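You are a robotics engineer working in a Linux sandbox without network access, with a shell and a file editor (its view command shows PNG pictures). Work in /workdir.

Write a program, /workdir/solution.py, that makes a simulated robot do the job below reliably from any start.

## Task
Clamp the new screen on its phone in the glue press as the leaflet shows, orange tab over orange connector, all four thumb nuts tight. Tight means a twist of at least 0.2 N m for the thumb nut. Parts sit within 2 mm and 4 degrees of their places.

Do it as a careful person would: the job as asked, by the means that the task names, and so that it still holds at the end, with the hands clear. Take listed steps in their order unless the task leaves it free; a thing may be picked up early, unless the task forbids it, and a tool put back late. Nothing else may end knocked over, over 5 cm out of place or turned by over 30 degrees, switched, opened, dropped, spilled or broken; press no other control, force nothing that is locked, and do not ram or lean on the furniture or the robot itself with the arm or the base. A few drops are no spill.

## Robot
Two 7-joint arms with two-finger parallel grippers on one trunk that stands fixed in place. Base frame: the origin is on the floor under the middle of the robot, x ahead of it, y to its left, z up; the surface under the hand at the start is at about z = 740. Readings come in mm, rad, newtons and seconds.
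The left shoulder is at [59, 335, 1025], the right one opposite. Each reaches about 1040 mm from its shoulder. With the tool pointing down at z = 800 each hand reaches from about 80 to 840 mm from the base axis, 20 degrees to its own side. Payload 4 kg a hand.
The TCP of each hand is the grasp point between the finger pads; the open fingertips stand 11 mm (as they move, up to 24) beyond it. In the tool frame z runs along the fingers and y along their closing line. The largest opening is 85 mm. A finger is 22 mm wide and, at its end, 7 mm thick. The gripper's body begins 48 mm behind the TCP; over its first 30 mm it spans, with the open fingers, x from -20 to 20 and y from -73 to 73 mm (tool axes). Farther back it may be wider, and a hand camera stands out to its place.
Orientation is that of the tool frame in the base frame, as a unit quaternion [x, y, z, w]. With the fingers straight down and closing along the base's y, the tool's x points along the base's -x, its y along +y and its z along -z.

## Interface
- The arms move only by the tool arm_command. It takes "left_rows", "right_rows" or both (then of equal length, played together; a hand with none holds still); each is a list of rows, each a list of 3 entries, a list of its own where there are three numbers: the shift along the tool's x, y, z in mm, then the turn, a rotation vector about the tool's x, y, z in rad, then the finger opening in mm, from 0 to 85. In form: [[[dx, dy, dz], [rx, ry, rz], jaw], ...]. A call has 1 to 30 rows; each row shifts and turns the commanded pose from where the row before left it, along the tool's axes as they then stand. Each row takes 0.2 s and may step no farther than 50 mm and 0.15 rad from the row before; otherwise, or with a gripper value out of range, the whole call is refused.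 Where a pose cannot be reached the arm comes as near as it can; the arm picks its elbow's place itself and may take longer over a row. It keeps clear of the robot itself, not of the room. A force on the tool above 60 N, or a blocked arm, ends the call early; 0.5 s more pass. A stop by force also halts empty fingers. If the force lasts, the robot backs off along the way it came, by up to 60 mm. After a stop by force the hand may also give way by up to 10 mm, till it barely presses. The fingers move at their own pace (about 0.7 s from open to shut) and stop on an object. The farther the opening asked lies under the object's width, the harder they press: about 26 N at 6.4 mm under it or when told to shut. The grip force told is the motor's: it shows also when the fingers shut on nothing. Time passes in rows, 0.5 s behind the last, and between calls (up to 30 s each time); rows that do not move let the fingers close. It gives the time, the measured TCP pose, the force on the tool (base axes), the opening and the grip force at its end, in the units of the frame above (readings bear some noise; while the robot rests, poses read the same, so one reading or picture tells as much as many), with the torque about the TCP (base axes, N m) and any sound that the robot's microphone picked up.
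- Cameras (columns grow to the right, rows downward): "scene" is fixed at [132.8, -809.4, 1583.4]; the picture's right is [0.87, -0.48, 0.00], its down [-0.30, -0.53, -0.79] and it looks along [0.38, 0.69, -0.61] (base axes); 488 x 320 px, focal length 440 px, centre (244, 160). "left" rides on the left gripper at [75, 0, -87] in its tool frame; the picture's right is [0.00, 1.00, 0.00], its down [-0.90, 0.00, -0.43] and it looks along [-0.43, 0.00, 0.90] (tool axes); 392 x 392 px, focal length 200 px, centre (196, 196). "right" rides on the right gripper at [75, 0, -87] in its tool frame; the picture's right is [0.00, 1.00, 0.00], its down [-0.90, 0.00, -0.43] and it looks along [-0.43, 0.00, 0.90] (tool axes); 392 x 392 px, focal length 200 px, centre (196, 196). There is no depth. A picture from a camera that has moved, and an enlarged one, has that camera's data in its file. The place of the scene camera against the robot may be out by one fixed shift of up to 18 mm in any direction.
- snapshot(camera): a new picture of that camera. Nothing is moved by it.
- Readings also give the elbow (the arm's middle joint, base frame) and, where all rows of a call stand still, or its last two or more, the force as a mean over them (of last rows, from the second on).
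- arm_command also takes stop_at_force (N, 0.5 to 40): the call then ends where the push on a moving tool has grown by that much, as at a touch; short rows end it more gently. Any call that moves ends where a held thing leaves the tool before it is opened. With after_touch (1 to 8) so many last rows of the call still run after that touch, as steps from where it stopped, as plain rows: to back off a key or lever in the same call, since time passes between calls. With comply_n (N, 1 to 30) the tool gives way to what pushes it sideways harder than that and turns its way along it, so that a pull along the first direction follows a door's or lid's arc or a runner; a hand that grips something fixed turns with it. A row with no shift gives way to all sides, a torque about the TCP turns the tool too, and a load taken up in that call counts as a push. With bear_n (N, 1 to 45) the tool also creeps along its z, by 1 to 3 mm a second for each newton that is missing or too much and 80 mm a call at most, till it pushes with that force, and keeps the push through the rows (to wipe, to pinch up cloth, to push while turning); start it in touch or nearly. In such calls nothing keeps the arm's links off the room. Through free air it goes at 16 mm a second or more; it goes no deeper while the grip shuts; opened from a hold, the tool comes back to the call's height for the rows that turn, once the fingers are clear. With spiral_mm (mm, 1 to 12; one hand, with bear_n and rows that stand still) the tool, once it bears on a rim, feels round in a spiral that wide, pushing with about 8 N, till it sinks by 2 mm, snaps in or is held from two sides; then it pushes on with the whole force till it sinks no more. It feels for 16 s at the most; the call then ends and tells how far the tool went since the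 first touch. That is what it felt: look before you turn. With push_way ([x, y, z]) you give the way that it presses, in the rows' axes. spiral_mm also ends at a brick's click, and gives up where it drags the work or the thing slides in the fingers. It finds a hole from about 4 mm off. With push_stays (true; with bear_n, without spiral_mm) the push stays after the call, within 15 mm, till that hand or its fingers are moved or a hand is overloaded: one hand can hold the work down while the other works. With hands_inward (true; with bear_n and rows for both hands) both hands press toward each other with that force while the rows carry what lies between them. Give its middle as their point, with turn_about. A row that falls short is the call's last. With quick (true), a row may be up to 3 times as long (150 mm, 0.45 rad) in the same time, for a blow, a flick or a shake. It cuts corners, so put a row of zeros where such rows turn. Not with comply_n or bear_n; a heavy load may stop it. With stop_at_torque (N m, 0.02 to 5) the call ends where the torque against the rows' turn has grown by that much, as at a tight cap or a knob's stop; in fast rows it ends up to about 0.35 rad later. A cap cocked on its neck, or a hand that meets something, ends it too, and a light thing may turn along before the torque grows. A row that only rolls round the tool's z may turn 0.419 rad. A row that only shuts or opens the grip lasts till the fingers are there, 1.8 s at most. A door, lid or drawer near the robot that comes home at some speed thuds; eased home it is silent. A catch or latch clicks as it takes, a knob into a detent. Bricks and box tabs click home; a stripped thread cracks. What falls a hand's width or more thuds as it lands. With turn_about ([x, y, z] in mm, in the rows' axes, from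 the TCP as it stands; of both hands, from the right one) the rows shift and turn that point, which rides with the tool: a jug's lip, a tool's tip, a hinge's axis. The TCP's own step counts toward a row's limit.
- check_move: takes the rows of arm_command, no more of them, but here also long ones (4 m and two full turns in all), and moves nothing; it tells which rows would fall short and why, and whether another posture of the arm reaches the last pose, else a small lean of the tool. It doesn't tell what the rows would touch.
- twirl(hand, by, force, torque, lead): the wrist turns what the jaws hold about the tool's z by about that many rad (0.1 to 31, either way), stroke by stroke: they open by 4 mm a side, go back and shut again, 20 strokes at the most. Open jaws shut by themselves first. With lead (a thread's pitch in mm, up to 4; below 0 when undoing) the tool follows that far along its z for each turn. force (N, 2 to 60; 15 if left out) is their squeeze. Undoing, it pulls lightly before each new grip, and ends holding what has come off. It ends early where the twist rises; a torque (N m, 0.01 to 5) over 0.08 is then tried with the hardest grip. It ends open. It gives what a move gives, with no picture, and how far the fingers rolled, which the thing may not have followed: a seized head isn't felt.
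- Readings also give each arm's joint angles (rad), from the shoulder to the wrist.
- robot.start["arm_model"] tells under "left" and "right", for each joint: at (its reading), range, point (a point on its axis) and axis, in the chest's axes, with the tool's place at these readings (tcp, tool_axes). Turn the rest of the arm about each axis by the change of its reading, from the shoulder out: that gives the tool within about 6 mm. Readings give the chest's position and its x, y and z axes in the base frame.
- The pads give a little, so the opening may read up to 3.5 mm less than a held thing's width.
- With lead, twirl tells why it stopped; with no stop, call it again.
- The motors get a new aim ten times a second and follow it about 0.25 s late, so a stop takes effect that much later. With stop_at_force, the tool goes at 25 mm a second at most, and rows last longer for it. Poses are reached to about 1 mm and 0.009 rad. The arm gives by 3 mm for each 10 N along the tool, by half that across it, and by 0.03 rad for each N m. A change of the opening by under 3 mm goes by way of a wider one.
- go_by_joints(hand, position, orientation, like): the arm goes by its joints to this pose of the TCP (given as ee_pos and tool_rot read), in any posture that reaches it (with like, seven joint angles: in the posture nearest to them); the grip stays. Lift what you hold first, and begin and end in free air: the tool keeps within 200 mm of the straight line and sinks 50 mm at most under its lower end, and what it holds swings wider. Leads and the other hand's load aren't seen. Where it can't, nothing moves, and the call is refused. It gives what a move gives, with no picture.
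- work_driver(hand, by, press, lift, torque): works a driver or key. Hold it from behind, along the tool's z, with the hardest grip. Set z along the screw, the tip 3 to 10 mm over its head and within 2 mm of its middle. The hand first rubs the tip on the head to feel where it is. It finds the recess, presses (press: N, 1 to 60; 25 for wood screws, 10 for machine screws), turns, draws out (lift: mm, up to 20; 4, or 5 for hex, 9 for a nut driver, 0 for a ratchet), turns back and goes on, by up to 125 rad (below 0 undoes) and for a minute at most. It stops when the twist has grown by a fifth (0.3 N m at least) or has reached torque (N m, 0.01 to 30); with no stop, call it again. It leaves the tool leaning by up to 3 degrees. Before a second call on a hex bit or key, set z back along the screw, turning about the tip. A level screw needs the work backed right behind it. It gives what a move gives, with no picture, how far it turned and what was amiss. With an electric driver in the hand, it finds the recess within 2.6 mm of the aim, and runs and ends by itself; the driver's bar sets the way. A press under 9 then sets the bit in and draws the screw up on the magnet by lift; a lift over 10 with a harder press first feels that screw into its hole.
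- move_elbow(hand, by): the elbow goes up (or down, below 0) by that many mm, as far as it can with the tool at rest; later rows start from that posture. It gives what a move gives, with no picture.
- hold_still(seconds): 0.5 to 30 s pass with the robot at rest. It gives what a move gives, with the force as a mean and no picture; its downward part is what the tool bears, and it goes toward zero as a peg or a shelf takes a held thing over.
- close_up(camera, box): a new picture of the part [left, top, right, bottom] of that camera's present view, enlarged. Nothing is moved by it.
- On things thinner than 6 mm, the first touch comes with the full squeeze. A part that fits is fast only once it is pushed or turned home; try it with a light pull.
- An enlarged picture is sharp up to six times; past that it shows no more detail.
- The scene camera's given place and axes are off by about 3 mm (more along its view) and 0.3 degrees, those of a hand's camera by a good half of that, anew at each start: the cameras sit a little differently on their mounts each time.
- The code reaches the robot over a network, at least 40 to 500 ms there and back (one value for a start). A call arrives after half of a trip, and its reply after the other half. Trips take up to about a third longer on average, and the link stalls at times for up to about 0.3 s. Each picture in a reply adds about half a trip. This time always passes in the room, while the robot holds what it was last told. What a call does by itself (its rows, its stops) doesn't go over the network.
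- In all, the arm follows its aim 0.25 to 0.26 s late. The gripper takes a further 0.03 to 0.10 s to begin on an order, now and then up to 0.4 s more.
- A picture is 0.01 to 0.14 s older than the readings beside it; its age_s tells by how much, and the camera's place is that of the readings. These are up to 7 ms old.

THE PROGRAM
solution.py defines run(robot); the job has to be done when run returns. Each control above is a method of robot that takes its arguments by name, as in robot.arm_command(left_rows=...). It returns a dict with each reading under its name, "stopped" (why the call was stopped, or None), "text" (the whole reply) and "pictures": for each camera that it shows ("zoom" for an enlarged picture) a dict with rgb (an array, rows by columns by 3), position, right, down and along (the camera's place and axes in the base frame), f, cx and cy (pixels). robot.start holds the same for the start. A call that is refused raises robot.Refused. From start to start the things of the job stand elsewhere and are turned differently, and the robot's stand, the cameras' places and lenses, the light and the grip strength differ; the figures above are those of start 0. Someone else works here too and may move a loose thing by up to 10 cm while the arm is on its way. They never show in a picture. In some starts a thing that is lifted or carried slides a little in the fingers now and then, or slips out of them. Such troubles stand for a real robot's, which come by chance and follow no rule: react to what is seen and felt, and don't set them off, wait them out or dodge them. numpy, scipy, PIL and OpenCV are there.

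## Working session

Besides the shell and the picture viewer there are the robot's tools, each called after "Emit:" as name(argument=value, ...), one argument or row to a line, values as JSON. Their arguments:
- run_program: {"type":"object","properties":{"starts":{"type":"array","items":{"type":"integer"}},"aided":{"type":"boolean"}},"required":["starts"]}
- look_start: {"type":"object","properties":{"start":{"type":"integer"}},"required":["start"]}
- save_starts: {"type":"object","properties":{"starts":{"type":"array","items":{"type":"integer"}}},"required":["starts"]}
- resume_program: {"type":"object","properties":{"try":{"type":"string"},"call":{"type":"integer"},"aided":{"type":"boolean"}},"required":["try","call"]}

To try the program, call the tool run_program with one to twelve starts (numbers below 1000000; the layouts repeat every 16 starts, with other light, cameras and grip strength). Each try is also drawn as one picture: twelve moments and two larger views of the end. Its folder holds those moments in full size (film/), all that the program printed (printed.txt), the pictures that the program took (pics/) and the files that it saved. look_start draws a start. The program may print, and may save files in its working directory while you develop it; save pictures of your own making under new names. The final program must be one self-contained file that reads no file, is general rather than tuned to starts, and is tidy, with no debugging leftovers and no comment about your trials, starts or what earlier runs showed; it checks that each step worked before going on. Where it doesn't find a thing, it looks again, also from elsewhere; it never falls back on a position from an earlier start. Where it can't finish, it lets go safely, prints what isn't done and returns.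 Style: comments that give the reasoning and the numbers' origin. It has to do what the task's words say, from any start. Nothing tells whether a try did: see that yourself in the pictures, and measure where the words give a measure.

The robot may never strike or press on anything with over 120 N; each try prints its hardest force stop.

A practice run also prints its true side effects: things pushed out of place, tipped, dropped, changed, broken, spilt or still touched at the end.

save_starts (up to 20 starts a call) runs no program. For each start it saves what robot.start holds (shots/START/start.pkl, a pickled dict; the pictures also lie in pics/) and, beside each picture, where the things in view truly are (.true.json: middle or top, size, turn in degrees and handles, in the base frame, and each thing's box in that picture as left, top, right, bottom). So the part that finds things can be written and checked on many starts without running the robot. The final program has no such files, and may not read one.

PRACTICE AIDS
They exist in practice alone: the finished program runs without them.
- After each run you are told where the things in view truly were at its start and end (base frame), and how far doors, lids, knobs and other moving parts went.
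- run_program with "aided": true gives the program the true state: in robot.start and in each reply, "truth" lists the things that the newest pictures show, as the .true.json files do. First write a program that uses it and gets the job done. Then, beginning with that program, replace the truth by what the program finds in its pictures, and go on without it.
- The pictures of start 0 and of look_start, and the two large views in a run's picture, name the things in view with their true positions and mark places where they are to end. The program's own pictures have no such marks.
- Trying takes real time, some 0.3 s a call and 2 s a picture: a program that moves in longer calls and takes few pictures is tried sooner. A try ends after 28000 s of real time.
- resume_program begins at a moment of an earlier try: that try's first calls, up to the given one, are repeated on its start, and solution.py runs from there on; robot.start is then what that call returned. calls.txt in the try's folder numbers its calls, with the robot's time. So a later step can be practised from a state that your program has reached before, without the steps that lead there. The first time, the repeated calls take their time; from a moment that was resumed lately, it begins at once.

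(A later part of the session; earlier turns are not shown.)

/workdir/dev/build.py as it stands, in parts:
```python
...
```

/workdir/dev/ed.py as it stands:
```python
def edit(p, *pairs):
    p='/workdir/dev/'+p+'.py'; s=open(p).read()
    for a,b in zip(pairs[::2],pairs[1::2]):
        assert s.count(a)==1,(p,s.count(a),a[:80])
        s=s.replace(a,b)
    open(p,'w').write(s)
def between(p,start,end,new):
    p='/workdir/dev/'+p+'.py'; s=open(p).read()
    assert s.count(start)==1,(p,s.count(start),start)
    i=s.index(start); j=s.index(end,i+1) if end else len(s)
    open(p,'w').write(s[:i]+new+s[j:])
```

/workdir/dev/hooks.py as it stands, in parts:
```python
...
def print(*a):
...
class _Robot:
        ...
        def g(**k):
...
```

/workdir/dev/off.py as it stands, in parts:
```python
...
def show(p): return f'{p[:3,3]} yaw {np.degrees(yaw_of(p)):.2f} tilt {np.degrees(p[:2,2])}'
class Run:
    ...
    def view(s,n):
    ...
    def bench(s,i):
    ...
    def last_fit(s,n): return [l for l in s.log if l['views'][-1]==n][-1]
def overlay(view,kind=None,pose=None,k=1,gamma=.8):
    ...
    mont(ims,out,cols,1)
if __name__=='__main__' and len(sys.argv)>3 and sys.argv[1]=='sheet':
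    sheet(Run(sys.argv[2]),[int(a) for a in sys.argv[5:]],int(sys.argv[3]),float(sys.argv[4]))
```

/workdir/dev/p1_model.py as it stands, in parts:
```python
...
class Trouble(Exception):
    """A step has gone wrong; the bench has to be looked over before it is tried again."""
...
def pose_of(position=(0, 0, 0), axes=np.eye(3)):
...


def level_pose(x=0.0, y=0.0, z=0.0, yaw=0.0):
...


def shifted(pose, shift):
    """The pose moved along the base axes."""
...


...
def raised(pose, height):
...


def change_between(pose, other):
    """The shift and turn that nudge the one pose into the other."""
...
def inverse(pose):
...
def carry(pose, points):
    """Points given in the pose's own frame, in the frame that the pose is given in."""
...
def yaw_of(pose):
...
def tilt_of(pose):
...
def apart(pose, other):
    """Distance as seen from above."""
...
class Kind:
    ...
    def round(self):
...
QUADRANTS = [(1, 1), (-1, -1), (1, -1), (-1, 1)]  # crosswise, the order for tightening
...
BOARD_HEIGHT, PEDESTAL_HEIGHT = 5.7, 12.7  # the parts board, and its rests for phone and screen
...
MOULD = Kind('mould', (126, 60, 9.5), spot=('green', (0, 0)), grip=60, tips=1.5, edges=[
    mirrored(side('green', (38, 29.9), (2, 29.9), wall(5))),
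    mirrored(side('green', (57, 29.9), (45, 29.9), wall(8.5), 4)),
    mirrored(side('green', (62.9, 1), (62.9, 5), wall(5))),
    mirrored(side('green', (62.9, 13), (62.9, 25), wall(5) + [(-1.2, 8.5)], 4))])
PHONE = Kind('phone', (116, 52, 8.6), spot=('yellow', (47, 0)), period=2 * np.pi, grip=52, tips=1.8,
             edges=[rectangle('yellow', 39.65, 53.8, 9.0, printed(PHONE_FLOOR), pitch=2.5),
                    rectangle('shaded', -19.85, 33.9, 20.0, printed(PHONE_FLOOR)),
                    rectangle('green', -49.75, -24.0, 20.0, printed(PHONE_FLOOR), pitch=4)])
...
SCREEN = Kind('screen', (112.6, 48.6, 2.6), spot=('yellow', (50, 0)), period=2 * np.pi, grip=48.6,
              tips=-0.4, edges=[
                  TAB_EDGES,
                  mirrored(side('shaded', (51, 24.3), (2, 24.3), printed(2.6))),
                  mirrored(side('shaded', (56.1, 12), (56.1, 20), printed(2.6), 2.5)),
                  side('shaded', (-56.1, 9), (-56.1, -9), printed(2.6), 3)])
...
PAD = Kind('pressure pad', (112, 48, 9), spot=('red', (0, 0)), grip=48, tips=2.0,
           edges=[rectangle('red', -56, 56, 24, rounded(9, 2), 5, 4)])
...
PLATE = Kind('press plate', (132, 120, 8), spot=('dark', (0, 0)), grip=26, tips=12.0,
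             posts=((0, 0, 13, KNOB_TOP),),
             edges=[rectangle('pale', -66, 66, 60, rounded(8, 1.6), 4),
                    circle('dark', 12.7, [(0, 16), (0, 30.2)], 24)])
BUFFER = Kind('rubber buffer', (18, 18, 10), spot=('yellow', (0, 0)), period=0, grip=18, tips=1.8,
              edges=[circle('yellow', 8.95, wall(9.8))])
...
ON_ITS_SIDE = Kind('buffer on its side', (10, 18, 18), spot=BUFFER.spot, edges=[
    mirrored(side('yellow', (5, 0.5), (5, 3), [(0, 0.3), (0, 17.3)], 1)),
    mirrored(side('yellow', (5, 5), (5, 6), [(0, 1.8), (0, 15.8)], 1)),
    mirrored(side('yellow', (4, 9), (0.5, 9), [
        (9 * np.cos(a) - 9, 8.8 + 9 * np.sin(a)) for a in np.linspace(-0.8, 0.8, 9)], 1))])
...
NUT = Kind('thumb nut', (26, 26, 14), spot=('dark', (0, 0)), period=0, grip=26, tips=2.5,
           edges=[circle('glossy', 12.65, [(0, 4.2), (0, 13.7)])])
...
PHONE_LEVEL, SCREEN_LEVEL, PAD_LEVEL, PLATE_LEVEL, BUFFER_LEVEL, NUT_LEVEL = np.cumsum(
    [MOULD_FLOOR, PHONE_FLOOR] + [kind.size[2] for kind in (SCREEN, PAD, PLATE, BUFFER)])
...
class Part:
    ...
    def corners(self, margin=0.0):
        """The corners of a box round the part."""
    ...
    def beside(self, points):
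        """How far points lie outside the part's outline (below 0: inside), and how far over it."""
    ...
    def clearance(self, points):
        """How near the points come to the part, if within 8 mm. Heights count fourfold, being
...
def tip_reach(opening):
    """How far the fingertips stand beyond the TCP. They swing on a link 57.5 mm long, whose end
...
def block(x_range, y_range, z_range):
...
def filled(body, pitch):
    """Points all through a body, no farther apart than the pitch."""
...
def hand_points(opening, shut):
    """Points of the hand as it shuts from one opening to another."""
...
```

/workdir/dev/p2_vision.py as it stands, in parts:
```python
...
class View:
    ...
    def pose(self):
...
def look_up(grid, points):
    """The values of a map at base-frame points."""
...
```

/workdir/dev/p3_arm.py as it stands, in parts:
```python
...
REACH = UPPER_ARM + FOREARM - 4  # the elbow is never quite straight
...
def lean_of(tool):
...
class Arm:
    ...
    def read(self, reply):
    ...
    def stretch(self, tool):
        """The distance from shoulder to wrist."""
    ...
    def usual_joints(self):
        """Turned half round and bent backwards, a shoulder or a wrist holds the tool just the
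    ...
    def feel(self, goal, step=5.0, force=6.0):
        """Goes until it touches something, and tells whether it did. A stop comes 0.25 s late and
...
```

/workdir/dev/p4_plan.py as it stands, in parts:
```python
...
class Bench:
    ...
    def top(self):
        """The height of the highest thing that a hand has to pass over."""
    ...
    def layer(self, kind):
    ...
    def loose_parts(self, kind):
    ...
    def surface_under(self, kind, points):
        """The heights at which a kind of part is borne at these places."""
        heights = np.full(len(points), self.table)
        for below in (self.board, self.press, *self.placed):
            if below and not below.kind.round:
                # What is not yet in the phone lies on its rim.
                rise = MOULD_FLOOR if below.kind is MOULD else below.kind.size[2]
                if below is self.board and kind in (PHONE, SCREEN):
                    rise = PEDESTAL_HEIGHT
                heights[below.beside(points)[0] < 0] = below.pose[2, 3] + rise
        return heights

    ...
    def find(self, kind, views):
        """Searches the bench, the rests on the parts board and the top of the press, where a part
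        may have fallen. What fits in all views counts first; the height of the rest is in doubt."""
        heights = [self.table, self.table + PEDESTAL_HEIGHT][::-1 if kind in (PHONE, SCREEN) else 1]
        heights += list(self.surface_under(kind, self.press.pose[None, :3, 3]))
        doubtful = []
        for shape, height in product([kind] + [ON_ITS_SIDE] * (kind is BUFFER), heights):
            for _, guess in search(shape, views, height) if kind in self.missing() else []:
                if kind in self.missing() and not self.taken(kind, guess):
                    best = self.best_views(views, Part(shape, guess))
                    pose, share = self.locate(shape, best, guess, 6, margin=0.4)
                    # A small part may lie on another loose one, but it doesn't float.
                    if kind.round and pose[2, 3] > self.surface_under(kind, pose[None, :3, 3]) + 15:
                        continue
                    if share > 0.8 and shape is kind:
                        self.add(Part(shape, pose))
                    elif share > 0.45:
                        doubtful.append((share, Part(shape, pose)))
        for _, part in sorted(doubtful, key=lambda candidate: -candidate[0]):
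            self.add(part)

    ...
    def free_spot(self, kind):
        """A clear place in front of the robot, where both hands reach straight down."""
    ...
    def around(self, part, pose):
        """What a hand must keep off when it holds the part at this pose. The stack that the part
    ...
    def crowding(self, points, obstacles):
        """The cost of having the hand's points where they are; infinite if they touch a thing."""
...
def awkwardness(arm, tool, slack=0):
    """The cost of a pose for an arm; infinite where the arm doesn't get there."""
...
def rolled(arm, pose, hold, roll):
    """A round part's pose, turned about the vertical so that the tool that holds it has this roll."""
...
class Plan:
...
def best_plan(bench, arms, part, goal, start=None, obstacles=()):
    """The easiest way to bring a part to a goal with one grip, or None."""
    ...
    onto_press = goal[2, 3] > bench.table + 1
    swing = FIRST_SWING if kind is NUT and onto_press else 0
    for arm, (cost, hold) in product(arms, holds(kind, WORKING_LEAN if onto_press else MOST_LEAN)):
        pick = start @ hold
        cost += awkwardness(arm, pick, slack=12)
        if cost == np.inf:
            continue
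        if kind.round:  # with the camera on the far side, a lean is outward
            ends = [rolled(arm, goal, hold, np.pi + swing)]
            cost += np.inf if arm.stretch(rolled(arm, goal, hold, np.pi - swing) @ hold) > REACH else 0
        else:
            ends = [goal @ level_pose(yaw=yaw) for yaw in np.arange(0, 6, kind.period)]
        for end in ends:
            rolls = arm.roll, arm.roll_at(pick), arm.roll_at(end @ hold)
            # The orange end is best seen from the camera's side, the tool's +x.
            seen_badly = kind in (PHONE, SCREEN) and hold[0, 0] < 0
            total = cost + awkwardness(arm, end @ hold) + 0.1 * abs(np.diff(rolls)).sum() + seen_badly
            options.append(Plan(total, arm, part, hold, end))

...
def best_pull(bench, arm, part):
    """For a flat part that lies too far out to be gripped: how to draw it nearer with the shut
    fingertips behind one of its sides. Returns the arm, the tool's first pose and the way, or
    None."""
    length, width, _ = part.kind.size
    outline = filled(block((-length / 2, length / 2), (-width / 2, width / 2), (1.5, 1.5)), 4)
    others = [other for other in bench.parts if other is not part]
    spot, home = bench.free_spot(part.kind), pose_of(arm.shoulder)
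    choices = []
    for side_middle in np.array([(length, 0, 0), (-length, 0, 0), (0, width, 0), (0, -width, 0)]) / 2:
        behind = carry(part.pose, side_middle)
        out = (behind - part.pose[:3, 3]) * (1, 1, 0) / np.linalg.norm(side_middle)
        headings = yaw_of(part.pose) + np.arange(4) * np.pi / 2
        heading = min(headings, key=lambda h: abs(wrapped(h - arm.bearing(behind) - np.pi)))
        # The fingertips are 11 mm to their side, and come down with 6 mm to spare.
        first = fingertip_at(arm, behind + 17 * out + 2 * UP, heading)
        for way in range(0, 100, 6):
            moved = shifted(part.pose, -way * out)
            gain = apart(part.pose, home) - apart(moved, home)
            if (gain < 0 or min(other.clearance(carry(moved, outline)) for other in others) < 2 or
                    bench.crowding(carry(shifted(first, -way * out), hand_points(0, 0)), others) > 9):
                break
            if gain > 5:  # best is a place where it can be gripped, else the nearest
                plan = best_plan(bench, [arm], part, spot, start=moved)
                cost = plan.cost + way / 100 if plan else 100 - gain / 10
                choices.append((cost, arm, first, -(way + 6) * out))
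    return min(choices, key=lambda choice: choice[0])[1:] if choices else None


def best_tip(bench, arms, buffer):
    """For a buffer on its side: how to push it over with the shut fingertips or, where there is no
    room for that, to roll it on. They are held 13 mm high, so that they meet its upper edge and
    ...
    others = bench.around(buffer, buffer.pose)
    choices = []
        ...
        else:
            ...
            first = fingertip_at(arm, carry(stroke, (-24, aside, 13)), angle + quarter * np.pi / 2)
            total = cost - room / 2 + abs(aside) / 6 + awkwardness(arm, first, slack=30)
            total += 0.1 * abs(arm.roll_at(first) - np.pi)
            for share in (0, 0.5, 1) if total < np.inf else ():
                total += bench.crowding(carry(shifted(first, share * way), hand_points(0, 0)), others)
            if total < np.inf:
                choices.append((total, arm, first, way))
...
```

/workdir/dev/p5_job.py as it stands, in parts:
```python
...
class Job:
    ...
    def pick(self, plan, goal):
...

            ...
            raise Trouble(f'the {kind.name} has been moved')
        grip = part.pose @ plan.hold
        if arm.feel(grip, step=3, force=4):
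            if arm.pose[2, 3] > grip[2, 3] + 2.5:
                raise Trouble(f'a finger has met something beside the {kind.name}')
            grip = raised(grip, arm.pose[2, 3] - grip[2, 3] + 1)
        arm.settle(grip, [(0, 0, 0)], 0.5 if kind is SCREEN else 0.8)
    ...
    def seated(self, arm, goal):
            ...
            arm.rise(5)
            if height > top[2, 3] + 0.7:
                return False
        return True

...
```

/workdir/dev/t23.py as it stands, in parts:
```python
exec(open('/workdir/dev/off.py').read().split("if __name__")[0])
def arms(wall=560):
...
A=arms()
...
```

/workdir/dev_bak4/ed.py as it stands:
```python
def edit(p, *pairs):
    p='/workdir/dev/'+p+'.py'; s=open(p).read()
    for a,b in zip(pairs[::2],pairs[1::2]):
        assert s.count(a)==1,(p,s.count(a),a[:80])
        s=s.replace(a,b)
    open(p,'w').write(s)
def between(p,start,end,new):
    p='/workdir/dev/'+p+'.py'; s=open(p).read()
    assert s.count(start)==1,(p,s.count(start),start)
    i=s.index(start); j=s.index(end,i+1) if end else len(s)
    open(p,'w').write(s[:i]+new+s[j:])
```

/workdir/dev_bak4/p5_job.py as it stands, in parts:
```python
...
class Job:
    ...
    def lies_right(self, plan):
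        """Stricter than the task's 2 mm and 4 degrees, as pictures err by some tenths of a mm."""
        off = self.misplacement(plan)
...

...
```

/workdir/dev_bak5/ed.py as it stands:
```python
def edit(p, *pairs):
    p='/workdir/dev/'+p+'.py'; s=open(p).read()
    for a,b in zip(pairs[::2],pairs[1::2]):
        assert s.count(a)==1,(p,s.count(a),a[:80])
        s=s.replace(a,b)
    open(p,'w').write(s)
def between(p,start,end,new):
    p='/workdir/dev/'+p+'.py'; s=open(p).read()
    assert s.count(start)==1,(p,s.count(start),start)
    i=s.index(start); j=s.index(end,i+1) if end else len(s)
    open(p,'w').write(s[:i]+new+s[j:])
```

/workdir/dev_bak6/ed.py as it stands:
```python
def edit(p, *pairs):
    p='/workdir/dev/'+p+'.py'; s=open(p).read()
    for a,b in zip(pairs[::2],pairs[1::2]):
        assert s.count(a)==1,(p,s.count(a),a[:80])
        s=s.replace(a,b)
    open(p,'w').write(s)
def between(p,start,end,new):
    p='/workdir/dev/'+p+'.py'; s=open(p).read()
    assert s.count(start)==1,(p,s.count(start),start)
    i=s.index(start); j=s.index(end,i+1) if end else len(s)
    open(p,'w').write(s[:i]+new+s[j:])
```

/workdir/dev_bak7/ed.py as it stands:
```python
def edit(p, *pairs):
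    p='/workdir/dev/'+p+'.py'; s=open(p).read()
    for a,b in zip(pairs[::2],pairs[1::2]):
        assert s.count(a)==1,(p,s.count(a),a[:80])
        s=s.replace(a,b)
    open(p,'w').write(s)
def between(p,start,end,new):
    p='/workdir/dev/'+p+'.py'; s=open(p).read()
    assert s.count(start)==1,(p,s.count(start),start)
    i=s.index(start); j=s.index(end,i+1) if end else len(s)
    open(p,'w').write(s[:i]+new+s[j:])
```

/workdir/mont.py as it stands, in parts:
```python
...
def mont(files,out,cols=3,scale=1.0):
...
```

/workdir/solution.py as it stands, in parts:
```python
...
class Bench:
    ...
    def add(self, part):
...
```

```bash
cd /workdir; cat > dev/t25.py <<'E'
exec(open('/workdir/dev/off.py').read().split("if __name__")[0])
for s in sys.argv[1:]:
    r=Run('027_start'+s); b=r.bench(3); ph=b.layer(PHONE).pose; print('==',s)
    for l in r.log:
        if l['step'].startswith('3') and l['kind']=='screen' and tuple(l['spread'])==(5,5,0.1,1e-3,1e-3,0.06):
            c=change_between(ph,l['pose']); g=change_between(ph,l['guess']); print('  v',l['views'],'off',c[:2],round(np.degrees(c[5]),1),'share',round(l['share'],2),'guess',g[:2])
E
python3 dev/t25.py 87 88 90 91 92 96 97
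```

```text
== 87
  v [154] off [-22.09  -2.04] -1.4 share 0.8 guess [-22.11  -1.95]
  v [174] off [-1.13 -1.32] 0.1 share 0.82 guess [-3.04 -2.04]
  v [242] off [ 0.79 -2.26] -0.2 share 0.92 guess [-0.04 -0.01]
  v [311] off [0.44 0.47] -0.3 share 0.84 guess [-0.04 -0.01]
== 88
  v [145] off [-34.01   2.18] 0.0 share 1.0 guess [-33.61   2.96]
  v [159] off [-1.42  2.65] -0.2 share 1.0 guess [-3.01  2.18]
  v [236] off [1.91 0.19] -0.0 share 0.76 guess [-0.01  0.01]
== 90
  v [169] off [-28.69   0.2 ] -0.7 share 0.65 guess [-29.19   0.78]
  v [185] off [-1.99  0.22] -0.2 share 0.58 guess [-3.02  0.2 ]
  v [245] off [0.55 0.31] -0.3 share 0.62 guess [-0.02  0.02]
== 91
  v [160] off [-49.8   -2.45] -0.4 share 0.88 guess [-50.21  -2.52]
  v [178] off [-1.58 -1.66] 1.6 share 0.35 guess [-3.04 -2.45]
  v [257] off [-1.26 -2.17] 2.4 share 0.37 guess [-0.04  0.  ]
  v [336] off [-0.97 -0.59] 0.3 share 0.51 guess [-0.04  0.  ]
  v [389] off [-1.03 -1.23] 1.0 share 0.6 guess [-0.04  0.  ]
  v [452] off [-0.85 -1.58] 0.9 share 0.6 guess [-0.04  0.  ]
  v [548] off [-26.11  -0.15] 0.6 share 0.73 guess [-27.25  -0.11]
  v [579] off [-2.83 -0.38] 0.1 share 0.55 guess [-3.04 -0.15]
  v [677] off [1.39 0.65] -0.4 share 0.83 guess [-0.04  0.  ]
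== 92
  v [203] off [-14.95 -11.66] 2.0 share 0.72 guess [-14.85 -11.58]
  v [217] off [ -2.85 -11.8 ] 0.7 share 0.68 guess [ -3.02 -11.66]
  v [296] off [ 0.43 -1.57] 1.3 share 0.89 guess [-0.02  0.01]
  v [367] off [1.34 0.5 ] -0.2 share 0.8 guess [-0.02  0.01]
== 96
  v [224] off [-46.68 -12.76] 0.3 share 0.87 guess [-46.44 -12.74]
  v [257] off [ -1.52 -12.17] -0.1 share 0.86 guess [ -3.15 -12.76]
  v [333] off [ 1.96 -0.78] 0.4 share 0.94 guess [-0.15 -0.  ]
  v [402] off [ 0.35 -0.16] 0.3 share 0.99 guess [-0.15 -0.  ]
== 97
  v [149] off [-27.71  -0.45] -2.0 share 0.99 guess [-27.45  -0.39]
  v [166] off [-1.3 -0.1] -0.3 share 0.7 guess [-3.02 -0.45]
  v [258] off [0.25 0.21] -0.3 share 0.89 guess [-0.02  0.01]
```

```bash
cd /workdir; sed -n '/== 3 lay the screen on the phone call 157/,/v\[257\]/p' runs/027_start91/log.txt | cut -c1-260 | head -12; grep -A22 "^ *#16[0-9]\|^17[0-9]" runs/027_start91/calls.txt | head -0; sed -n '160,180p' runs/027_start91/calls.txt | cut -c1-200; echo; grep -n "" runs/027_start89/log.txt | sed -n '/== 3/,$p' | grep -v "v\[[0-9]*, [0-9]*, [0-9]*" | cut -c1-230 | head -30
```

```text
== 3 lay the screen on the phone call 157 t 338 real 1032 cpu 179
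   fit screen v[178] [623.45  51.32 765.24] yaw -88.31 tilt [ 0. -0.] share 0.35 moved [1.45 0.8  0.  ]
   fit tab v[178] [623.68  51.31 765.23] yaw -88.40 tilt [ 0. -0.] share 0.69 moved [ 0.02  0.23 -0.01]
   touched -2.49
   touched 1.53
   fit screen v[257] [622.94  50.99 765.23] yaw -87.50 tilt [ 0. -0.] share 0.37 moved [-1.22 -2.18 -0.  ]
160 349.2 s close_up
161 351.1 s arm_command
162 356.7 s arm_command
163 358.1 s arm_command
164 359.1 s arm_command
165 360.1 s arm_command
166 361.0 s arm_command
167 361.9 s arm_command
168 362.8 s arm_command
169 363.6 s arm_command
170 364.5 s arm_command
171 365.6 s arm_command
172 372.3 s arm_command
173 373.6 s arm_command
174 374.7 s arm_command
175 376.6 s arm_command
176 377.7 s arm_command
177 379.5 s arm_command
178 379.7 s close_up
179 381.6 s arm_command
180 384.0 s arm_command

158:== 3 lay the screen on the phone call 127 t 245 real 701 cpu 102
159:    #141 t263.9 arm_co l n4 {} p[602.1 238.4 837.2] w39.4 g0.1 F[ 1.5 -2.6 -0.1] T[ 0.2   0.   -0.03] el[ 352.  301. 1325.] q7 1.574 stopped in row 3 (left hand): the held thing left the tool; the commanded pose is now the mea
160:  TROUBLE the left arm was stopped in row 3 (left hand): the held thing left the tool; the commanded pose is now the measured one call 141
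161:lay the screen on the phone: the left arm was stopped in row 3 (left hand): the held thing left the tool; the commanded pose is now the measured one
190:  pressure pad [-164.  -19.   -5.] y130 t[  2. -15.]
191:== 3 lay the screen on the phone call 160 t 318 real 839 cpu 127
192:    #172 t336.9 arm_co l n4 {} p[675.6 156.9 837.2] w38.4 g0.1 F[-0.1 -0.3 -0.1] T[0.   0.02 0.  ] el[ 385.  213. 1264.] q7 1.382 stopped in row 4 (left hand): the held thing left the tool; the commanded pose is now the measur
193:  TROUBLE the left arm was stopped in row 4 (left hand): the held thing left the tool; the commanded pose is now the measured one call 172
194:lay the screen on the phone: the left arm was stopped in row 4 (left hand): the held thing left the tool; the commanded pose is now the measured one
195:    #179 t349.6 move_e l n0 {'hand': 'left', 'by': 41.44558593620796} p[ 592.8   38.9 1043.8] w60.6 g0.1 F[-0.1  0.3  0.3] T[ 0.02 -0.01  0.  ] el[ 308.  169. 1322.] q7 -1.983  
243:  screen [ 1. 98.  6.] y-92 t[12.  0.]
244:== 3 lay the screen on the phone call 192 t 396 real 998 cpu 165
245:   fit screen v[194] [676.61 148.36 760.39] yaw -92.58 tilt [0.3 8.2] share 0.65 moved [-0.53  0.25 -0.  ]
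246:  TROUBLE the screen is not in the fingers call 202
247:lay the screen on the phone: the screen is not in the fingers
251:  screen [ 1. 97.  7.] y-92 t[12.  1.]
252:== 3 lay the screen on the phone call 221 t 464 real 1128 cpu 188
253:   fit screen v[223] [676.06 148.38 760.35] yaw -92.43 tilt [0.3 8.2] share 0.69 moved [-0.8   0.38 -0.  ]
254:   fit screen v[223, 225] [676.06 148.26 760.38] yaw -92.66 tilt [0.29 8.2 ] share 0.70 moved [-0.56  0.3  -0.  ]
255:    #232 t492.9 arm_co l n2 {} p[679.  150.4 836. ] w39.6 g0.0 F[-0.3 -0.3 -0.4] T[-0.01  0.02  0.04] el[ 408.  308. 1261.] q7 1.382 stopped in row 2 (left hand): the held thing left the tool; the commanded pose is now the mea
256:  TROUBLE the left arm was stopped in row 2 (left hand): the held thing left the tool; the commanded pose is now the measured one call 232
257:lay the screen on the phone: the left arm was stopped in row 2 (left hand): the held thing left the tool; the commanded pose is now the measured one
298:  screen [ 3. 95.  7.] y-92 t[12.  0.]
299:
300:KeyError: 'given up'
301:
302:END call 251 t 549 real 1296
```

```bash
cd /workdir; cat > dev/t26.py <<'E'
exec(open('/workdir/dev/off.py').read().split("if __name__")[0])
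r=Run('027_start89')
for l in r.log:
    if l['step'].startswith('3') and l['kind']=='screen' and len(l['views'])<3: print(l['views'],l['spread'],show(l['pose']),round(l['share'],2))
print(show(r.bench(3).board.pose))
E
python3 dev/t26.py; sed -n '/call 955/,/push buffer/p' runs/027_start91/log.txt | grep -v "v\[[0-9]*, [0-9]*, [0-9]*" | cut -c1-200 | tail -5;  grep -A8 "push buffer \[166" runs/027_start91/log.txt | grep -v "v\[[0-9]*, [0-9]*, [0-9]*" | cut -c1-200 | head -10
cat > dev/t27.py <<'E'
exec(open('/workdir/dev/t23.py').read().split("for name,rel")[0])
r=Run('027_start91'); b=r.bench(max(r.states)); p=Part(ON_ITS_SIDE,level_pose(*(b.press.pose[:3,3]+(166,-26,-12)),np.radians(128)))
s=best_tip(b,A,p); print(s[0].name,show(s[1]),np.degrees(lean_of(s[1])),s[2]); 
print(carry(inverse(p.pose),carry(s[1],[(a*11,c*7.3,tip_reach(0)) for a,c in QUADRANTS])), s[2]@p.pose[:3,:3])
print([(o.kind.name,(o.pose[:3,3]-p.pose[:3,3]).round()) for o in b.around(p,p.pose)], look_up(b.room,p.pose[:3,3]))
E
python3 dev/t27.py
```

```text
[130] (8, 8, 0.02, 0.0001, 0.0001, 0.1) [556.04 291.74 752.66] yaw -110.68 tilt [-0. -0.] 0.87
[130] (8, 8, 5, 0.1, 0.1, 0.1) [556.   291.57 753.79] yaw -110.68 tilt [ 0.07 -0.07] 1.0
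[130, 132] (8, 8, 0.02, 0.0001, 0.0001, 0.1) [555.97 291.7  752.67] yaw -110.65 tilt [-0. -0.] 0.89
[130, 132] (8, 8, 5, 0.1, 0.1, 0.1) [555.95 291.56 753.21] yaw -110.68 tilt [ 0.02 -0.18] 1.0
[132] (0.3, 0.3, 0.3, 0.003, 0.003, 0.003) [555.89 291.47 753.23] yaw -110.66 tilt [-0.01 -0.19] 1.0
[162] (8, 8, 0.02, 0.0001, 0.0001, 0.1) [558.98 264.79 752.67] yaw -107.33 tilt [-0. -0.] 0.87
[162] (8, 8, 5, 0.1, 0.1, 0.1) [558.96 264.65 753.55] yaw -107.32 tilt [-0.06 -0.17] 1.0
[162, 164] (8, 8, 0.02, 0.0001, 0.0001, 0.1) [558.94 264.74 752.67] yaw -107.31 tilt [-0. -0.] 0.84
[162, 164] (8, 8, 5, 0.1, 0.1, 0.1) [558.93 264.64 753.27] yaw -107.31 tilt [-0.07 -0.18] 1.0
[164] (0.3, 0.3, 0.3, 0.003, 0.003, 0.003) [558.9  264.61 753.24] yaw -107.28 tilt [-0.07 -0.19] 1.0
[194] (8, 8, 0.02, 0.0001, 0.0001, 0.1) [676.61 148.36 760.39] yaw -92.58 tilt [0.3 8.2] 0.65
[194] (8, 8, 5, 0.1, 0.1, 0.1) [676.32 147.68 758.62] yaw -92.17 tilt [-0.19 11.61] 0.97
[194, 196] (8, 8, 0.02, 0.0001, 0.0001, 0.1) [676.61 148.27 760.38] yaw -92.77 tilt [0.31 8.2 ] 0.72
[194, 196] (8, 8, 5, 0.1, 0.1, 0.1) [676.19 147.62 758.15] yaw -92.21 tilt [ 1.09 11.49] 0.93
[196] (0.3, 0.3, 0.3, 0.003, 0.003, 0.003) [676.04 147.53 757.93] yaw -92.18 tilt [ 1.01 11.53] 0.98
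[223] (8, 8, 0.02, 0.0001, 0.0001, 0.1) [676.06 148.38 760.35] yaw -92.43 tilt [0.3 8.2] 0.69
[223] (8, 8, 5, 0.1, 0.1, 0.1) [675.75 147.72 758.36] yaw -92.04 tilt [-0.06 11.52] 0.97
[223, 225] (8, 8, 0.02, 0.0001, 0.0001, 0.1) [676.06 148.26 760.38] yaw -92.66 tilt [0.29 8.2 ] 0.7
[223, 225] (8, 8, 5, 0.1, 0.1, 0.1) [675.59 147.65 758.11] yaw -92.04 tilt [ 0.59 11.45] 0.94
[225] (0.3, 0.3, 0.3, 0.003, 0.003, 0.003) [675.42 147.46 758.07] yaw -92.04 tilt [ 0.5  11.45] 0.93
[639.99 259.68 739.96] yaw 69.36 tilt [-0. -0.]
   fit rubber buffer v[984] [789.2   25.08 738.64] yaw -89.96 tilt [ 3.72 -0.65] share 0.33 moved [-1.2  -1.67 -1.29]
   fit buffer on its side v[984] [790.88  24.11 739.93] yaw -33.01 tilt [ 0. -0.] share 0.38 moved [ 0.01  0.22 -0.  ]
   fit buffer on its side v[984] [791.09  23.89 739.93] yaw -12.12 tilt [-0.  0.] share 0.28 moved [ 0.19 -0.11 -0.  ]
   fit buffer on its side v[984] [790.6   24.76 739.93] yaw 85.56 tilt [0. 0.] share 0.23 moved [0.62 0.67 0.  ]
  push buffer [166. -26. -12.] y128 [ 30. -12.]
  push buffer [166. -26. -12.] y128 [ 30. -12.]
--
  push buffer [166. -26. -12.] y129 [ 30. -12.]
--
  push buffer [166. -26. -12.] y128 [ 30. -12.]
--
  push buffer [166. -26. -12.] y128 [ 30. -12.]
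right [764.45  30.63 779.16] yaw 156.88 tilt [11.11  5.69] [  5.73 -11.2    0.  ] [ 29.58 -12.21   0.  ]
[[34.04 10.88 15.42]
 [ 7.71 12.8  16.11]
 [26.78 23.32 13.  ]
 [14.97  0.36 18.53]] [-27.83 -15.79   0.  ]
[('rubber buffer', array([-50., -22.,  -0.]))] 30.0
```

```bash
cd /workdir; cat > dev/t28.py <<'E'
exec(open('/workdir/dev/t23.py').read().split("for name,rel")[0])
r=Run('027_start89'); b=r.bench(3); s=b.loose_parts(SCREEN)[0]; s.pose=r.last_fit(196)['pose']
ph=b.layer(PHONE).pose; goal=level_pose(*ph[:2,3],b.press.pose[2,3]+SCREEN_LEVEL,yaw_of(ph))
p=best_plan(b,A[:1],s,goal); print(p.cost,p.hold[:3,3],np.degrees(lean_of(p.hold)),tip_reach(48.6))
print(carry(p.hold,[(a*11,c*24.3,tip_reach(48.6)) for a,c in QUADRANTS]))
ims=[overlay(r.view(n),SCREEN,r.last_fit(n)['pose'],1) for n in (194,196,225)]
mont(ims,'/workdir/pics/m1.png',3,1)
E
python3 dev/t28.py; sed -n '194,203p;225,233p' runs/027_start89/calls.txt
```

```text
-0.2506130753134561 [-0.    0.   20.74] [ 0. -0.  0.] 21.139764445569696
[[ 11.  -24.3  -0.4]
 [-11.   24.3  -0.4]
 [ 11.   24.3  -0.4]
 [-11.  -24.3  -0.4]]
194 408.0 s close_up
195 412.6 s arm_command
196 412.7 s close_up
197 414.8 s arm_command
198 415.6 s arm_command
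199 416.5 s arm_command
200 417.5 s arm_command
201 418.5 s arm_command
202 420.2 s arm_command
203 421.6 s arm_command
225 483.8 s close_up
226 486.3 s arm_command
227 487.1 s arm_command
228 488.0 s arm_command
229 489.0 s arm_command
230 489.9 s arm_command
231 490.9 s arm_command
232 492.9 s arm_command
233 494.2 s arm_command
```

View /workdir/pics/m1.png

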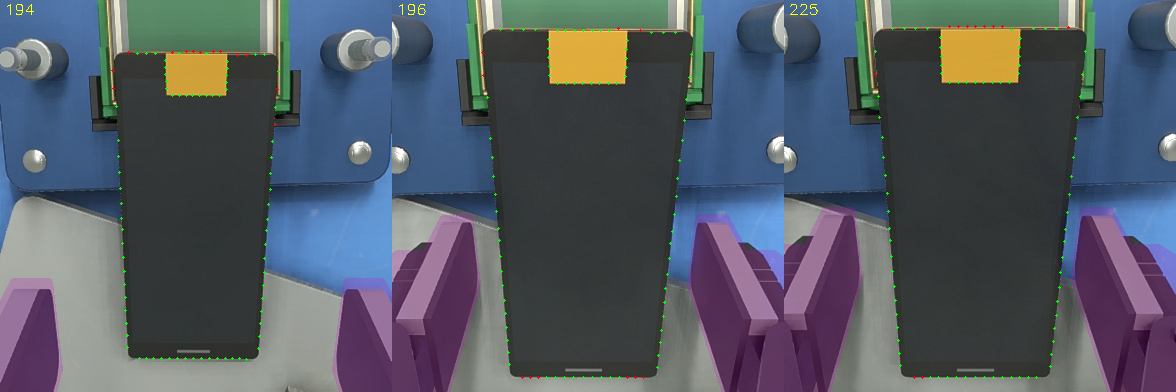

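```bash
cd /workdir; cat > /tmp/e3.py <<'E'
import sys; sys.path.insert(0,'/workdir/dev')
from ed import *
edit('p4_plan','''                if below is self.board and kind in (PHONE, SCREEN):
                    rise = PEDESTAL_HEIGHT
                heights[below.beside(points)[0] < 0] = below.pose[2, 3] + rise
''','''                over = below.beside(points)[0] < 0
                if below is self.board and kind in (PHONE, SCREEN) and over.all():
                    rise = PEDESTAL_HEIGHT
                heights[over] = below.pose[2, 3] + rise
''','''                    # A small part may lie on another loose one, but it doesn't float.
                    if kind.round and pose[2, 3] > self.surface_under(kind, pose[None, :3, 3]) + 15:
                        continue
''','''                    # A small part may lie on another loose one, but it doesn't float or sink in.
                    rise = pose[2, 3] - self.surface_under(kind, pose[None, :3, 3])[0]
                    if kind.round and not -5 < rise < 15:
                        continue
''','''            total = cost - room / 2 + abs(aside) / 6''','''            first = raised(first, -13 * np.linalg.norm(lean_of(first)))  # their mean height counts
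            total = cost - room / 2 + abs(aside) / 6''')
edit('p5_job','''        grip = part.pose @ plan.hold
        if arm.feel(grip, step=3, force=4):
''','''        grip = part.pose @ plan.hold
        if kind is SCREEN and tilt_of(part.pose) > 0.05:  # there is room for a deeper, safer grip
            grip = raised(grip, -2)
        if arm.feel(grip, step=3, force=4):
''','''            if height > top[2, 3] + 0.7:
                return False
''','''            if height < top[2, 3] - SCREEN.size[2] / 2:  # the connector has passed for the tab
                raise Trouble('the screen is not in the phone')
            if height > top[2, 3] + 0.7:
                return False
''')
E
python3 /tmp/e3.py; python3 dev/t23.py | grep -v near | cut -c1-150;  python3 dev/t27.py; grep -h "fit screen.*752\.[0-9]*\] \|^   screen" runs/017_start3[2-9]/log.txt | head -12 | cut -c1-120; python3 - <<'E'
exec(open('/workdir/dev/off.py').read().split("if __name__")[0])
import glob
# does the screen / phone always lie wholly over the board?
for d in sorted(glob.glob('/workdir/runs/017_*')+glob.glob('/workdir/runs/018_*')):
    r=Run(d.split('/')[-1]); b=r.bench(1)
    print(d[-7:],[round(b.board.beside(p.corners(-2))[0].max(),1) for p in b.loose if p.kind in (PHONE,SCREEN)],end='; ')
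E
```

```text
026_start74 (-37, -72, 0) 64 3.0 s ('right', array([-13., -81.,  37.]), 180, array([-55.,   0.,   0.]))
026_start74 (-37, -72, 0) 46 3.3 s ('right', array([-13., -81.,  37.]), 180, array([-32.,   0.,   0.]))
026_start79 (-9, -73, 0) -5 3.3 s ('left', array([-33., -82.,  37.]), 180, array([32., -0.,  0.]))
026_start85 (25, 94, -12) 91 6.7 s ('left', array([ 1., 94., 25.]), 90, array([55.,  0.,  0.]))
026_start85 (71, 10, -12) 0 5.9 s ('left', array([76., 35., 25.]), -180, array([  0., -55.,   0.]))
026_start85 (75, 10, -12) 90 4.8 s ('left', array([80., 35., 25.]), -180, array([  0., -32.,   0.]))
026_start85 (75, 10, -12) 40 2.9 s ('left', array([ 79., -12.,  24.]), -180, array([-0., 32.,  0.]))
026_start85 (-175, 10, -12) 40 0.9 s ('left', array([-153.,   19.,   25.]), -157, array([-30., -12.,   0.]))
026_start85 (20, 0, 32.4) 40 1.9 s ('right', array([31., 14., 68.]), -135, array([-23., -23.,   0.]))
right [764.45  30.63 776.3 ] yaw 156.88 tilt [11.11  5.69] [  5.73 -11.2    0.  ] [ 29.58 -12.21   0.  ]
[[34.04 10.88 12.57]
 [ 7.71 12.8  13.25]
 [26.78 23.32 10.14]
 [14.97  0.36 15.68]] [-27.83 -15.79   0.  ]
[('rubber buffer', array([-50., -22.,  -0.]))] 30.0
   fit screen v[8, 5, 4] [549.85 315.27 752.56] yaw -90.36 tilt [0. 0.] share 0.83 moved [ 0.2  -0.01  0.  ]
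   screen [549.85 315.27 752.56] yaw -90.36 tilt [0. 0.]
   fit screen v[92] [549.79 315.45 752.56] yaw -90.33 tilt [ 0. -0.] share 0.99 moved [-0.18 -0.06  0.  ]
   fit screen v[92, 94] [549.9  315.62 752.57] yaw -90.24 tilt [-0. -0.] share 0.90 moved [-0.17  0.1   0.01]
   fit screen v[94] [550.07 315.61 752.69] yaw -90.30 tilt [-0.02  0.  ] share 0.83 moved [0.01 0.17 0.12]
   fit screen v[8, 5, 4] [493.25 368.32 752.43] yaw -80.76 tilt [0. 0.] share 0.67 moved [ 0.83 -1.29  0.  ]
   fit screen v[8, 5, 4] [493.25 368.32 752.43] yaw -80.76 tilt [0. 0.] share 0.69 moved [-2.35  3.57  0.  ]
   fit screen v[8, 5, 4] [493.25 368.32 752.43] yaw -80.76 tilt [0. 0.] share 0.67 moved [ 0.56 -0.88  0.  ]
   screen [493.25 368.32 752.43] yaw -80.76 tilt [0. 0.]
   fit screen v[146] [493.02 368.37 752.44] yaw -80.79 tilt [ 0. -0.] share 0.99 moved [-0.08 -0.22  0.  ]
   fit screen v[146, 148] [493.   368.37 752.44] yaw -80.76 tilt [-0. -0.] share 0.92 moved [-0.01 -0.01  0.  ]
   fit screen v[146, 148] [493.   368.3  752.61] yaw -80.77 tilt [-0.31  0.02] share 0.92 moved [ 0.06 -0.02  0.18]
start32 [np.float64(-23.5), np.float64(-23.1)]; start33 [np.float64(-23.6), np.float64(-22.9)]; start35 [np.float64(-23.5), np.float64(-22.9)]; start36 [np.float64(-23.6), np.float64(-22.9)]; start37 [np.float64(-23.8), np.float64(-22.8)]; start38 [np.float64(-23.4), np.float64(-22.5)]; start39 [np.float64(-23.5), np.float64(-20.5)]; start40 [np.float64(-23.6), np.float64(-22.8)]; start43 [np.float64(-23.3), np.float64(-22.5)]; start44 [np.float64(-23.3), np.float64(-22.6)]; start45 [np.float64(-23.3), np.float64(-22.4)]; start46 [np.float64(-23.4), np.float64(-22.4)]; start47 [np.float64(-23.7), np.float64(-22.5)]; start49 [np.float64(-23.4), np.float64(-22.7)]; start50 [np.float64(-23.2), np.float64(-23.2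)]; start52 [np.float64(-23.3), np.float64(-22.3)]; start53 [np.float64(-23.5), np.float64(-23.0)]; start54 [np.float64(-23.0), np.float64(-22.3)]; start55 [np.float64(-23.8), np.float64(-22.8)]; start57 [np.float64(-23.0), np.float64(-22.5)]; start58 [np.float64(-23.5), np.float64(-22.5)]; start61 [np.float64(-23.3), np.float64(-22.4)]; 
```

```bash
cd /workdir; for f in dev/p[1-5]*.py; do awk -v f=$f 'length>100{print f":"NR": "$0}' $f; done; python3 dev/build.py final; python3 - <<'E'
import ast,re,collections
src=open('/workdir/solution.py').read(); t=ast.parse(src)
names=set()
for n in ast.walk(t):
    if isinstance(n,(ast.FunctionDef,ast.ClassDef)): names.add(n.name)
    elif isinstance(n,ast.Name) and isinstance(n.ctx,ast.Store): names.add(n.id)
    elif isinstance(n,ast.alias): names.add(n.asname or n.name)
    elif isinstance(n,ast.Attribute) and isinstance(n.ctx,ast.Store): names.add(n.attr)
print([n for n in names if len(re.findall(r'\b'+re.escape(n)+r'\b',src))<2])
for f in ast.walk(t):
    if isinstance(f,ast.FunctionDef):
        st={n.id for n in ast.walk(f) if isinstance(n,ast.Name) and isinstance(n.ctx,ast.Store)}|{a.arg for a in f.args.args}
        ld={n.id for n in ast.walk(f) if isinstance(n,ast.Name) and isinstance(n.ctx,ast.Load)}
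        u=st-ld-{'_','self'}
        if u: print(f.name,u)
E
```

```text
dev/p3_arm.py:92:         """The circle on which the elbow can swing: its middle, and its spokes upward and leftward."""
dev/p3_arm.py:126:                 hand=self.name, position=self.pose[:3, 3].tolist(), like=self.usual_joints().tolist(),
dev/p3_arm.py:139:             if middle[1] + np.cos(swivel) * up[1] + np.sin(min(swivel, np.pi / 2)) * left[1] > limit:
dev/p3_arm.py:150:             options[f'{self.name}_rows'] = [[c[:3].tolist(), c[3:].tolist(), self.jaw] for c in part]
dev/p4_plan.py:75:         to rest on what is known, which is more exact, unless a free pose fits better by the margin."""
dev/p4_plan.py:286:     short = arm.stretch(raised(tool, 15)) - (REACH - 3)  # each mm of it tips the tool by 0.2 degrees
dev/p4_plan.py:299:     """A round part's pose, turned about the vertical so that the tool that holds it has this roll."""
dev/p4_plan.py:326:             cost += np.inf if arm.stretch(rolled(arm, goal, hold, np.pi - swing) @ hold) > REACH else 0
dev/p4_plan.py:333:             total = cost + awkwardness(arm, end @ hold) + 0.1 * abs(np.diff(rolls)).sum() + seen_badly
dev/p4_plan.py:373:     for side_middle in np.array([(length, 0, 0), (-length, 0, 0), (0, width, 0), (0, -width, 0)]) / 2:
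dev/p4_plan.py:384:                     bench.crowding(carry(shifted(first, -way * out), hand_points(0, 0)), others) > 9):
dev/p4_plan.py:396:     are clear of it once it lies flat. Returns the arm, the tool's first pose and the way, or None."""
dev/p4_plan.py:416:                 total += bench.crowding(carry(shifted(first, share * way), hand_points(0, 0)), others)
dev/p5_job.py:14:     """Stricter than the task's 2 mm and 4 degrees, as pictures err by some tenths of a millimetre."""
dev/p5_job.py:105:         """Finds how both cameras sit on their hands, and the press's exact place, from its rivets."""
dev/p5_job.py:649:         for name, action in (('run the nuts down', self.run_down), ('tighten the nuts', self.tighten),
2062 lines
[]
```

```bash
cd /workdir; cat > /tmp/e4.py <<'E'
import sys; sys.path.insert(0,'/workdir/dev')
from ed import *
edit('p3_arm','''"""The circle on which the elbow can swing: its middle, and its spokes upward and leftward."""''',
'''"""The circle on which the elbow can swing: its middle, and its spokes up and left."""''',
'''                hand=self.name, position=self.pose[:3, 3].tolist(), like=self.usual_joints().tolist(),
                orientation=Rotation.from_matrix(self.pose[:3, :3]).as_quat().tolist()))
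''','''                hand=self.name, position=self.pose[:3, 3].tolist(),
                orientation=Rotation.from_matrix(self.pose[:3, :3]).as_quat().tolist(),
                like=self.usual_joints().tolist()))
''','''            if middle[1] + np.cos(swivel) * up[1] + np.sin(min(swivel, np.pi / 2)) * left[1] > limit:
''','''            elbow = middle + np.cos(swivel) * up + np.sin(min(swivel, np.pi / 2)) * left
            if elbow[1] > limit:
''','''            options[f'{self.name}_rows'] = [[c[:3].tolist(), c[3:].tolist(), self.jaw] for c in part]
            reply = self.robot.arm_command(**options)
''','''            rows = [[change[:3].tolist(), change[3:].tolist(), self.jaw] for change in part]
            reply = self.robot.arm_command(**{f'{self.name}_rows': rows}, **options)
''')
edit('p4_plan','''        to rest on what is known, which is more exact, unless a free pose fits better by the margin."""''',
'''        to rest on what is known, which is more exact, unless a free pose fits better by the
        margin."""''',
'''    short = arm.stretch(raised(tool, 15)) - (REACH - 3)  # each mm of it tips the tool by 0.2 degrees
''','''    short = arm.stretch(raised(tool, 15)) - (REACH - 3)  # each mm tips the tool by 0.2 degrees
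''','''"""A round part's pose, turned about the vertical so that the tool that holds it has this roll."""''',
'''"""A round part's pose, turned about the vertical so that the tool on it has this roll."""''',
'''            ends = [rolled(arm, goal, hold, np.pi + swing)]
            cost += np.inf if arm.stretch(rolled(arm, goal, hold, np.pi - swing) @ hold) > REACH else 0
''','''            can_swing = arm.stretch(rolled(arm, goal, hold, np.pi - swing) @ hold) <= REACH
            ends = [rolled(arm, goal, hold, np.pi + swing)] if can_swing else []
''','''            total = cost + awkwardness(arm, end @ hold) + 0.1 * abs(np.diff(rolls)).sum() + seen_badly
            options.append(Plan(total, arm, part, hold, end))
''','''            total = cost + awkwardness(arm, end @ hold) + 0.1 * abs(np.diff(rolls)).sum()
            options.append(Plan(total + seen_badly, arm, part, hold, end))
''','''    for side_middle in np.array([(length, 0, 0), (-length, 0, 0), (0, width, 0), (0, -width, 0)]) / 2:
''','''    for side_middle in np.multiply([(1, 0, 0), (-1, 0, 0), (0, 1, 0), (0, -1, 0)], half):
''','''    length, width, _ = part.kind.size
    outline = filled(block((-length / 2, length / 2), (-width / 2, width / 2), (1.5, 1.5)), 4)
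    others = [other for other in bench.parts if other is not part]
''','''    half = np.divide(part.kind.size, 2)
    outline = filled(block((-half[0], half[0]), (-half[1], half[1]), (1.5, 1.5)), 4)
    others = [other for other in bench.parts if other is not part]
''','''            if (gain < 0 or min(other.clearance(carry(moved, outline)) for other in others) < 2 or
                    bench.crowding(carry(shifted(first, -way * out), hand_points(0, 0)), others) > 9):
                break
''','''            hand = carry(shifted(first, -way * out), hand_points(0, 0))
            room = min(other.clearance(carry(moved, outline)) for other in others)
            if gain < 0 or room < 2 or bench.crowding(hand, others) > 9:
                break
''','''    are clear of it once it lies flat. Returns the arm, the tool's first pose and the way, or None."""''',
'''    are clear of it once it lies flat. Returns the same as best_pull."""''',
'''            for share in (0, 0.5, 1) if total < np.inf else ():
                total += bench.crowding(carry(shifted(first, share * way), hand_points(0, 0)), others)
''','''            hand = carry(first, hand_points(0, 0))
            for share in (0, 0.5, 1) if total < np.inf else ():
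                total += bench.crowding(hand + share * way, others)
''')
edit('p5_job','''"""Stricter than the task's 2 mm and 4 degrees, as pictures err by some tenths of a millimetre."""''',
'''"""Stricter than the task's 2 mm and 4 degrees, as pictures err by some tenths of a mm."""''',
'''"""Finds how both cameras sit on their hands, and the press's exact place, from its rivets."""''',
'''"""Finds from the rivets of the press its exact place, and how the cameras sit."""''',
'''        for name, action in (('run the nuts down', self.run_down), ('tighten the nuts', self.tighten),
                             ('check the nuts', self.tighten)):
''','''        for name, action in (('run the nuts down', self.run_down),
                             ('tighten the nuts', self.tighten), ('check the nuts', self.tighten)):
''')
E
python3 /tmp/e4.py; for f in dev/p[1-5]*.py; do awk -v f=$f 'length>100{print f":"NR": "$0}' $f; done; python3 dev/t28.py | head -1
cat > dev/t29.py <<'E'
# best_pull offline: parts moved far out
exec(open('/workdir/dev/t23.py').read().split("for name,rel")[0])
r=Run('027_start86'); 
for kind,pos,yaw in ((MOULD,(880,300),0.3),(MOULD,(900,250),1.5),(PAD,(880,-150),1.0),(MOULD,(860,420),1.0),(PAD,(900,-250),0),(PLATE,(900,-250),0),(NUT,(900,0),0),(BUFFER,(880,60),0),(NUT,(920,-200),0)):
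    b=r.bench(1); p=b.loose_parts(kind)[0]; p.pose=level_pose(*pos,b.table,yaw); b.room[:]=100
    t=time.time(); pl=best_plan(b,A,p,b.free_spot(kind)); arm=min(A,key=lambda a:apart(p.pose,pose_of(a.shoulder)))
    s=None if pl or kind.round or kind is PLATE else best_pull(b,arm,p)
    print(kind.name,pos,yaw,'plan',pl and (pl.arm.name,round(pl.cost,1)),'pull',s and (s[0].name,s[1][:3,3].round(),np.degrees(lean_of(s[1])).round(),s[2].round()),round(time.time()-t,1))
E
python3 dev/t29.py
```

```text
-0.2506130753134561 [-0.    0.   20.74] [ 0. -0.  0.] 21.139764445569696
mould (880, 300) 0.3 plan ('left', np.float64(3.1)) pull None 0.3
mould (900, 250) 1.5 plan None pull ('left', array([935., 248., 768.]), array([ -3., -31.,   0.]), array([-102.,    7.,   -0.])) 0.8
pressure pad (880, -150) 1.0 plan ('right', np.float64(3.7)) pull None 0.2
mould (860, 420) 1.0 plan ('left', np.float64(3.7)) pull None 0.2
pressure pad (900, -250) 0 plan ('right', np.float64(2.1)) pull None 0.2
press plate (900, -250) 0 plan ('right', np.float64(2.5)) pull None 0.5
thumb nut (900, 0) 0 plan ('right', np.float64(8.5)) pull None 0.1
rubber buffer (880, 60) 0 plan ('left', np.float64(3.3)) pull None 0.1
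thumb nut (920, -200) 0 plan ('right', np.float64(3.1)) pull None 0.1
```

```bash
cd /workdir; python3 dev/build.py dev
```

```text
2181 lines
```

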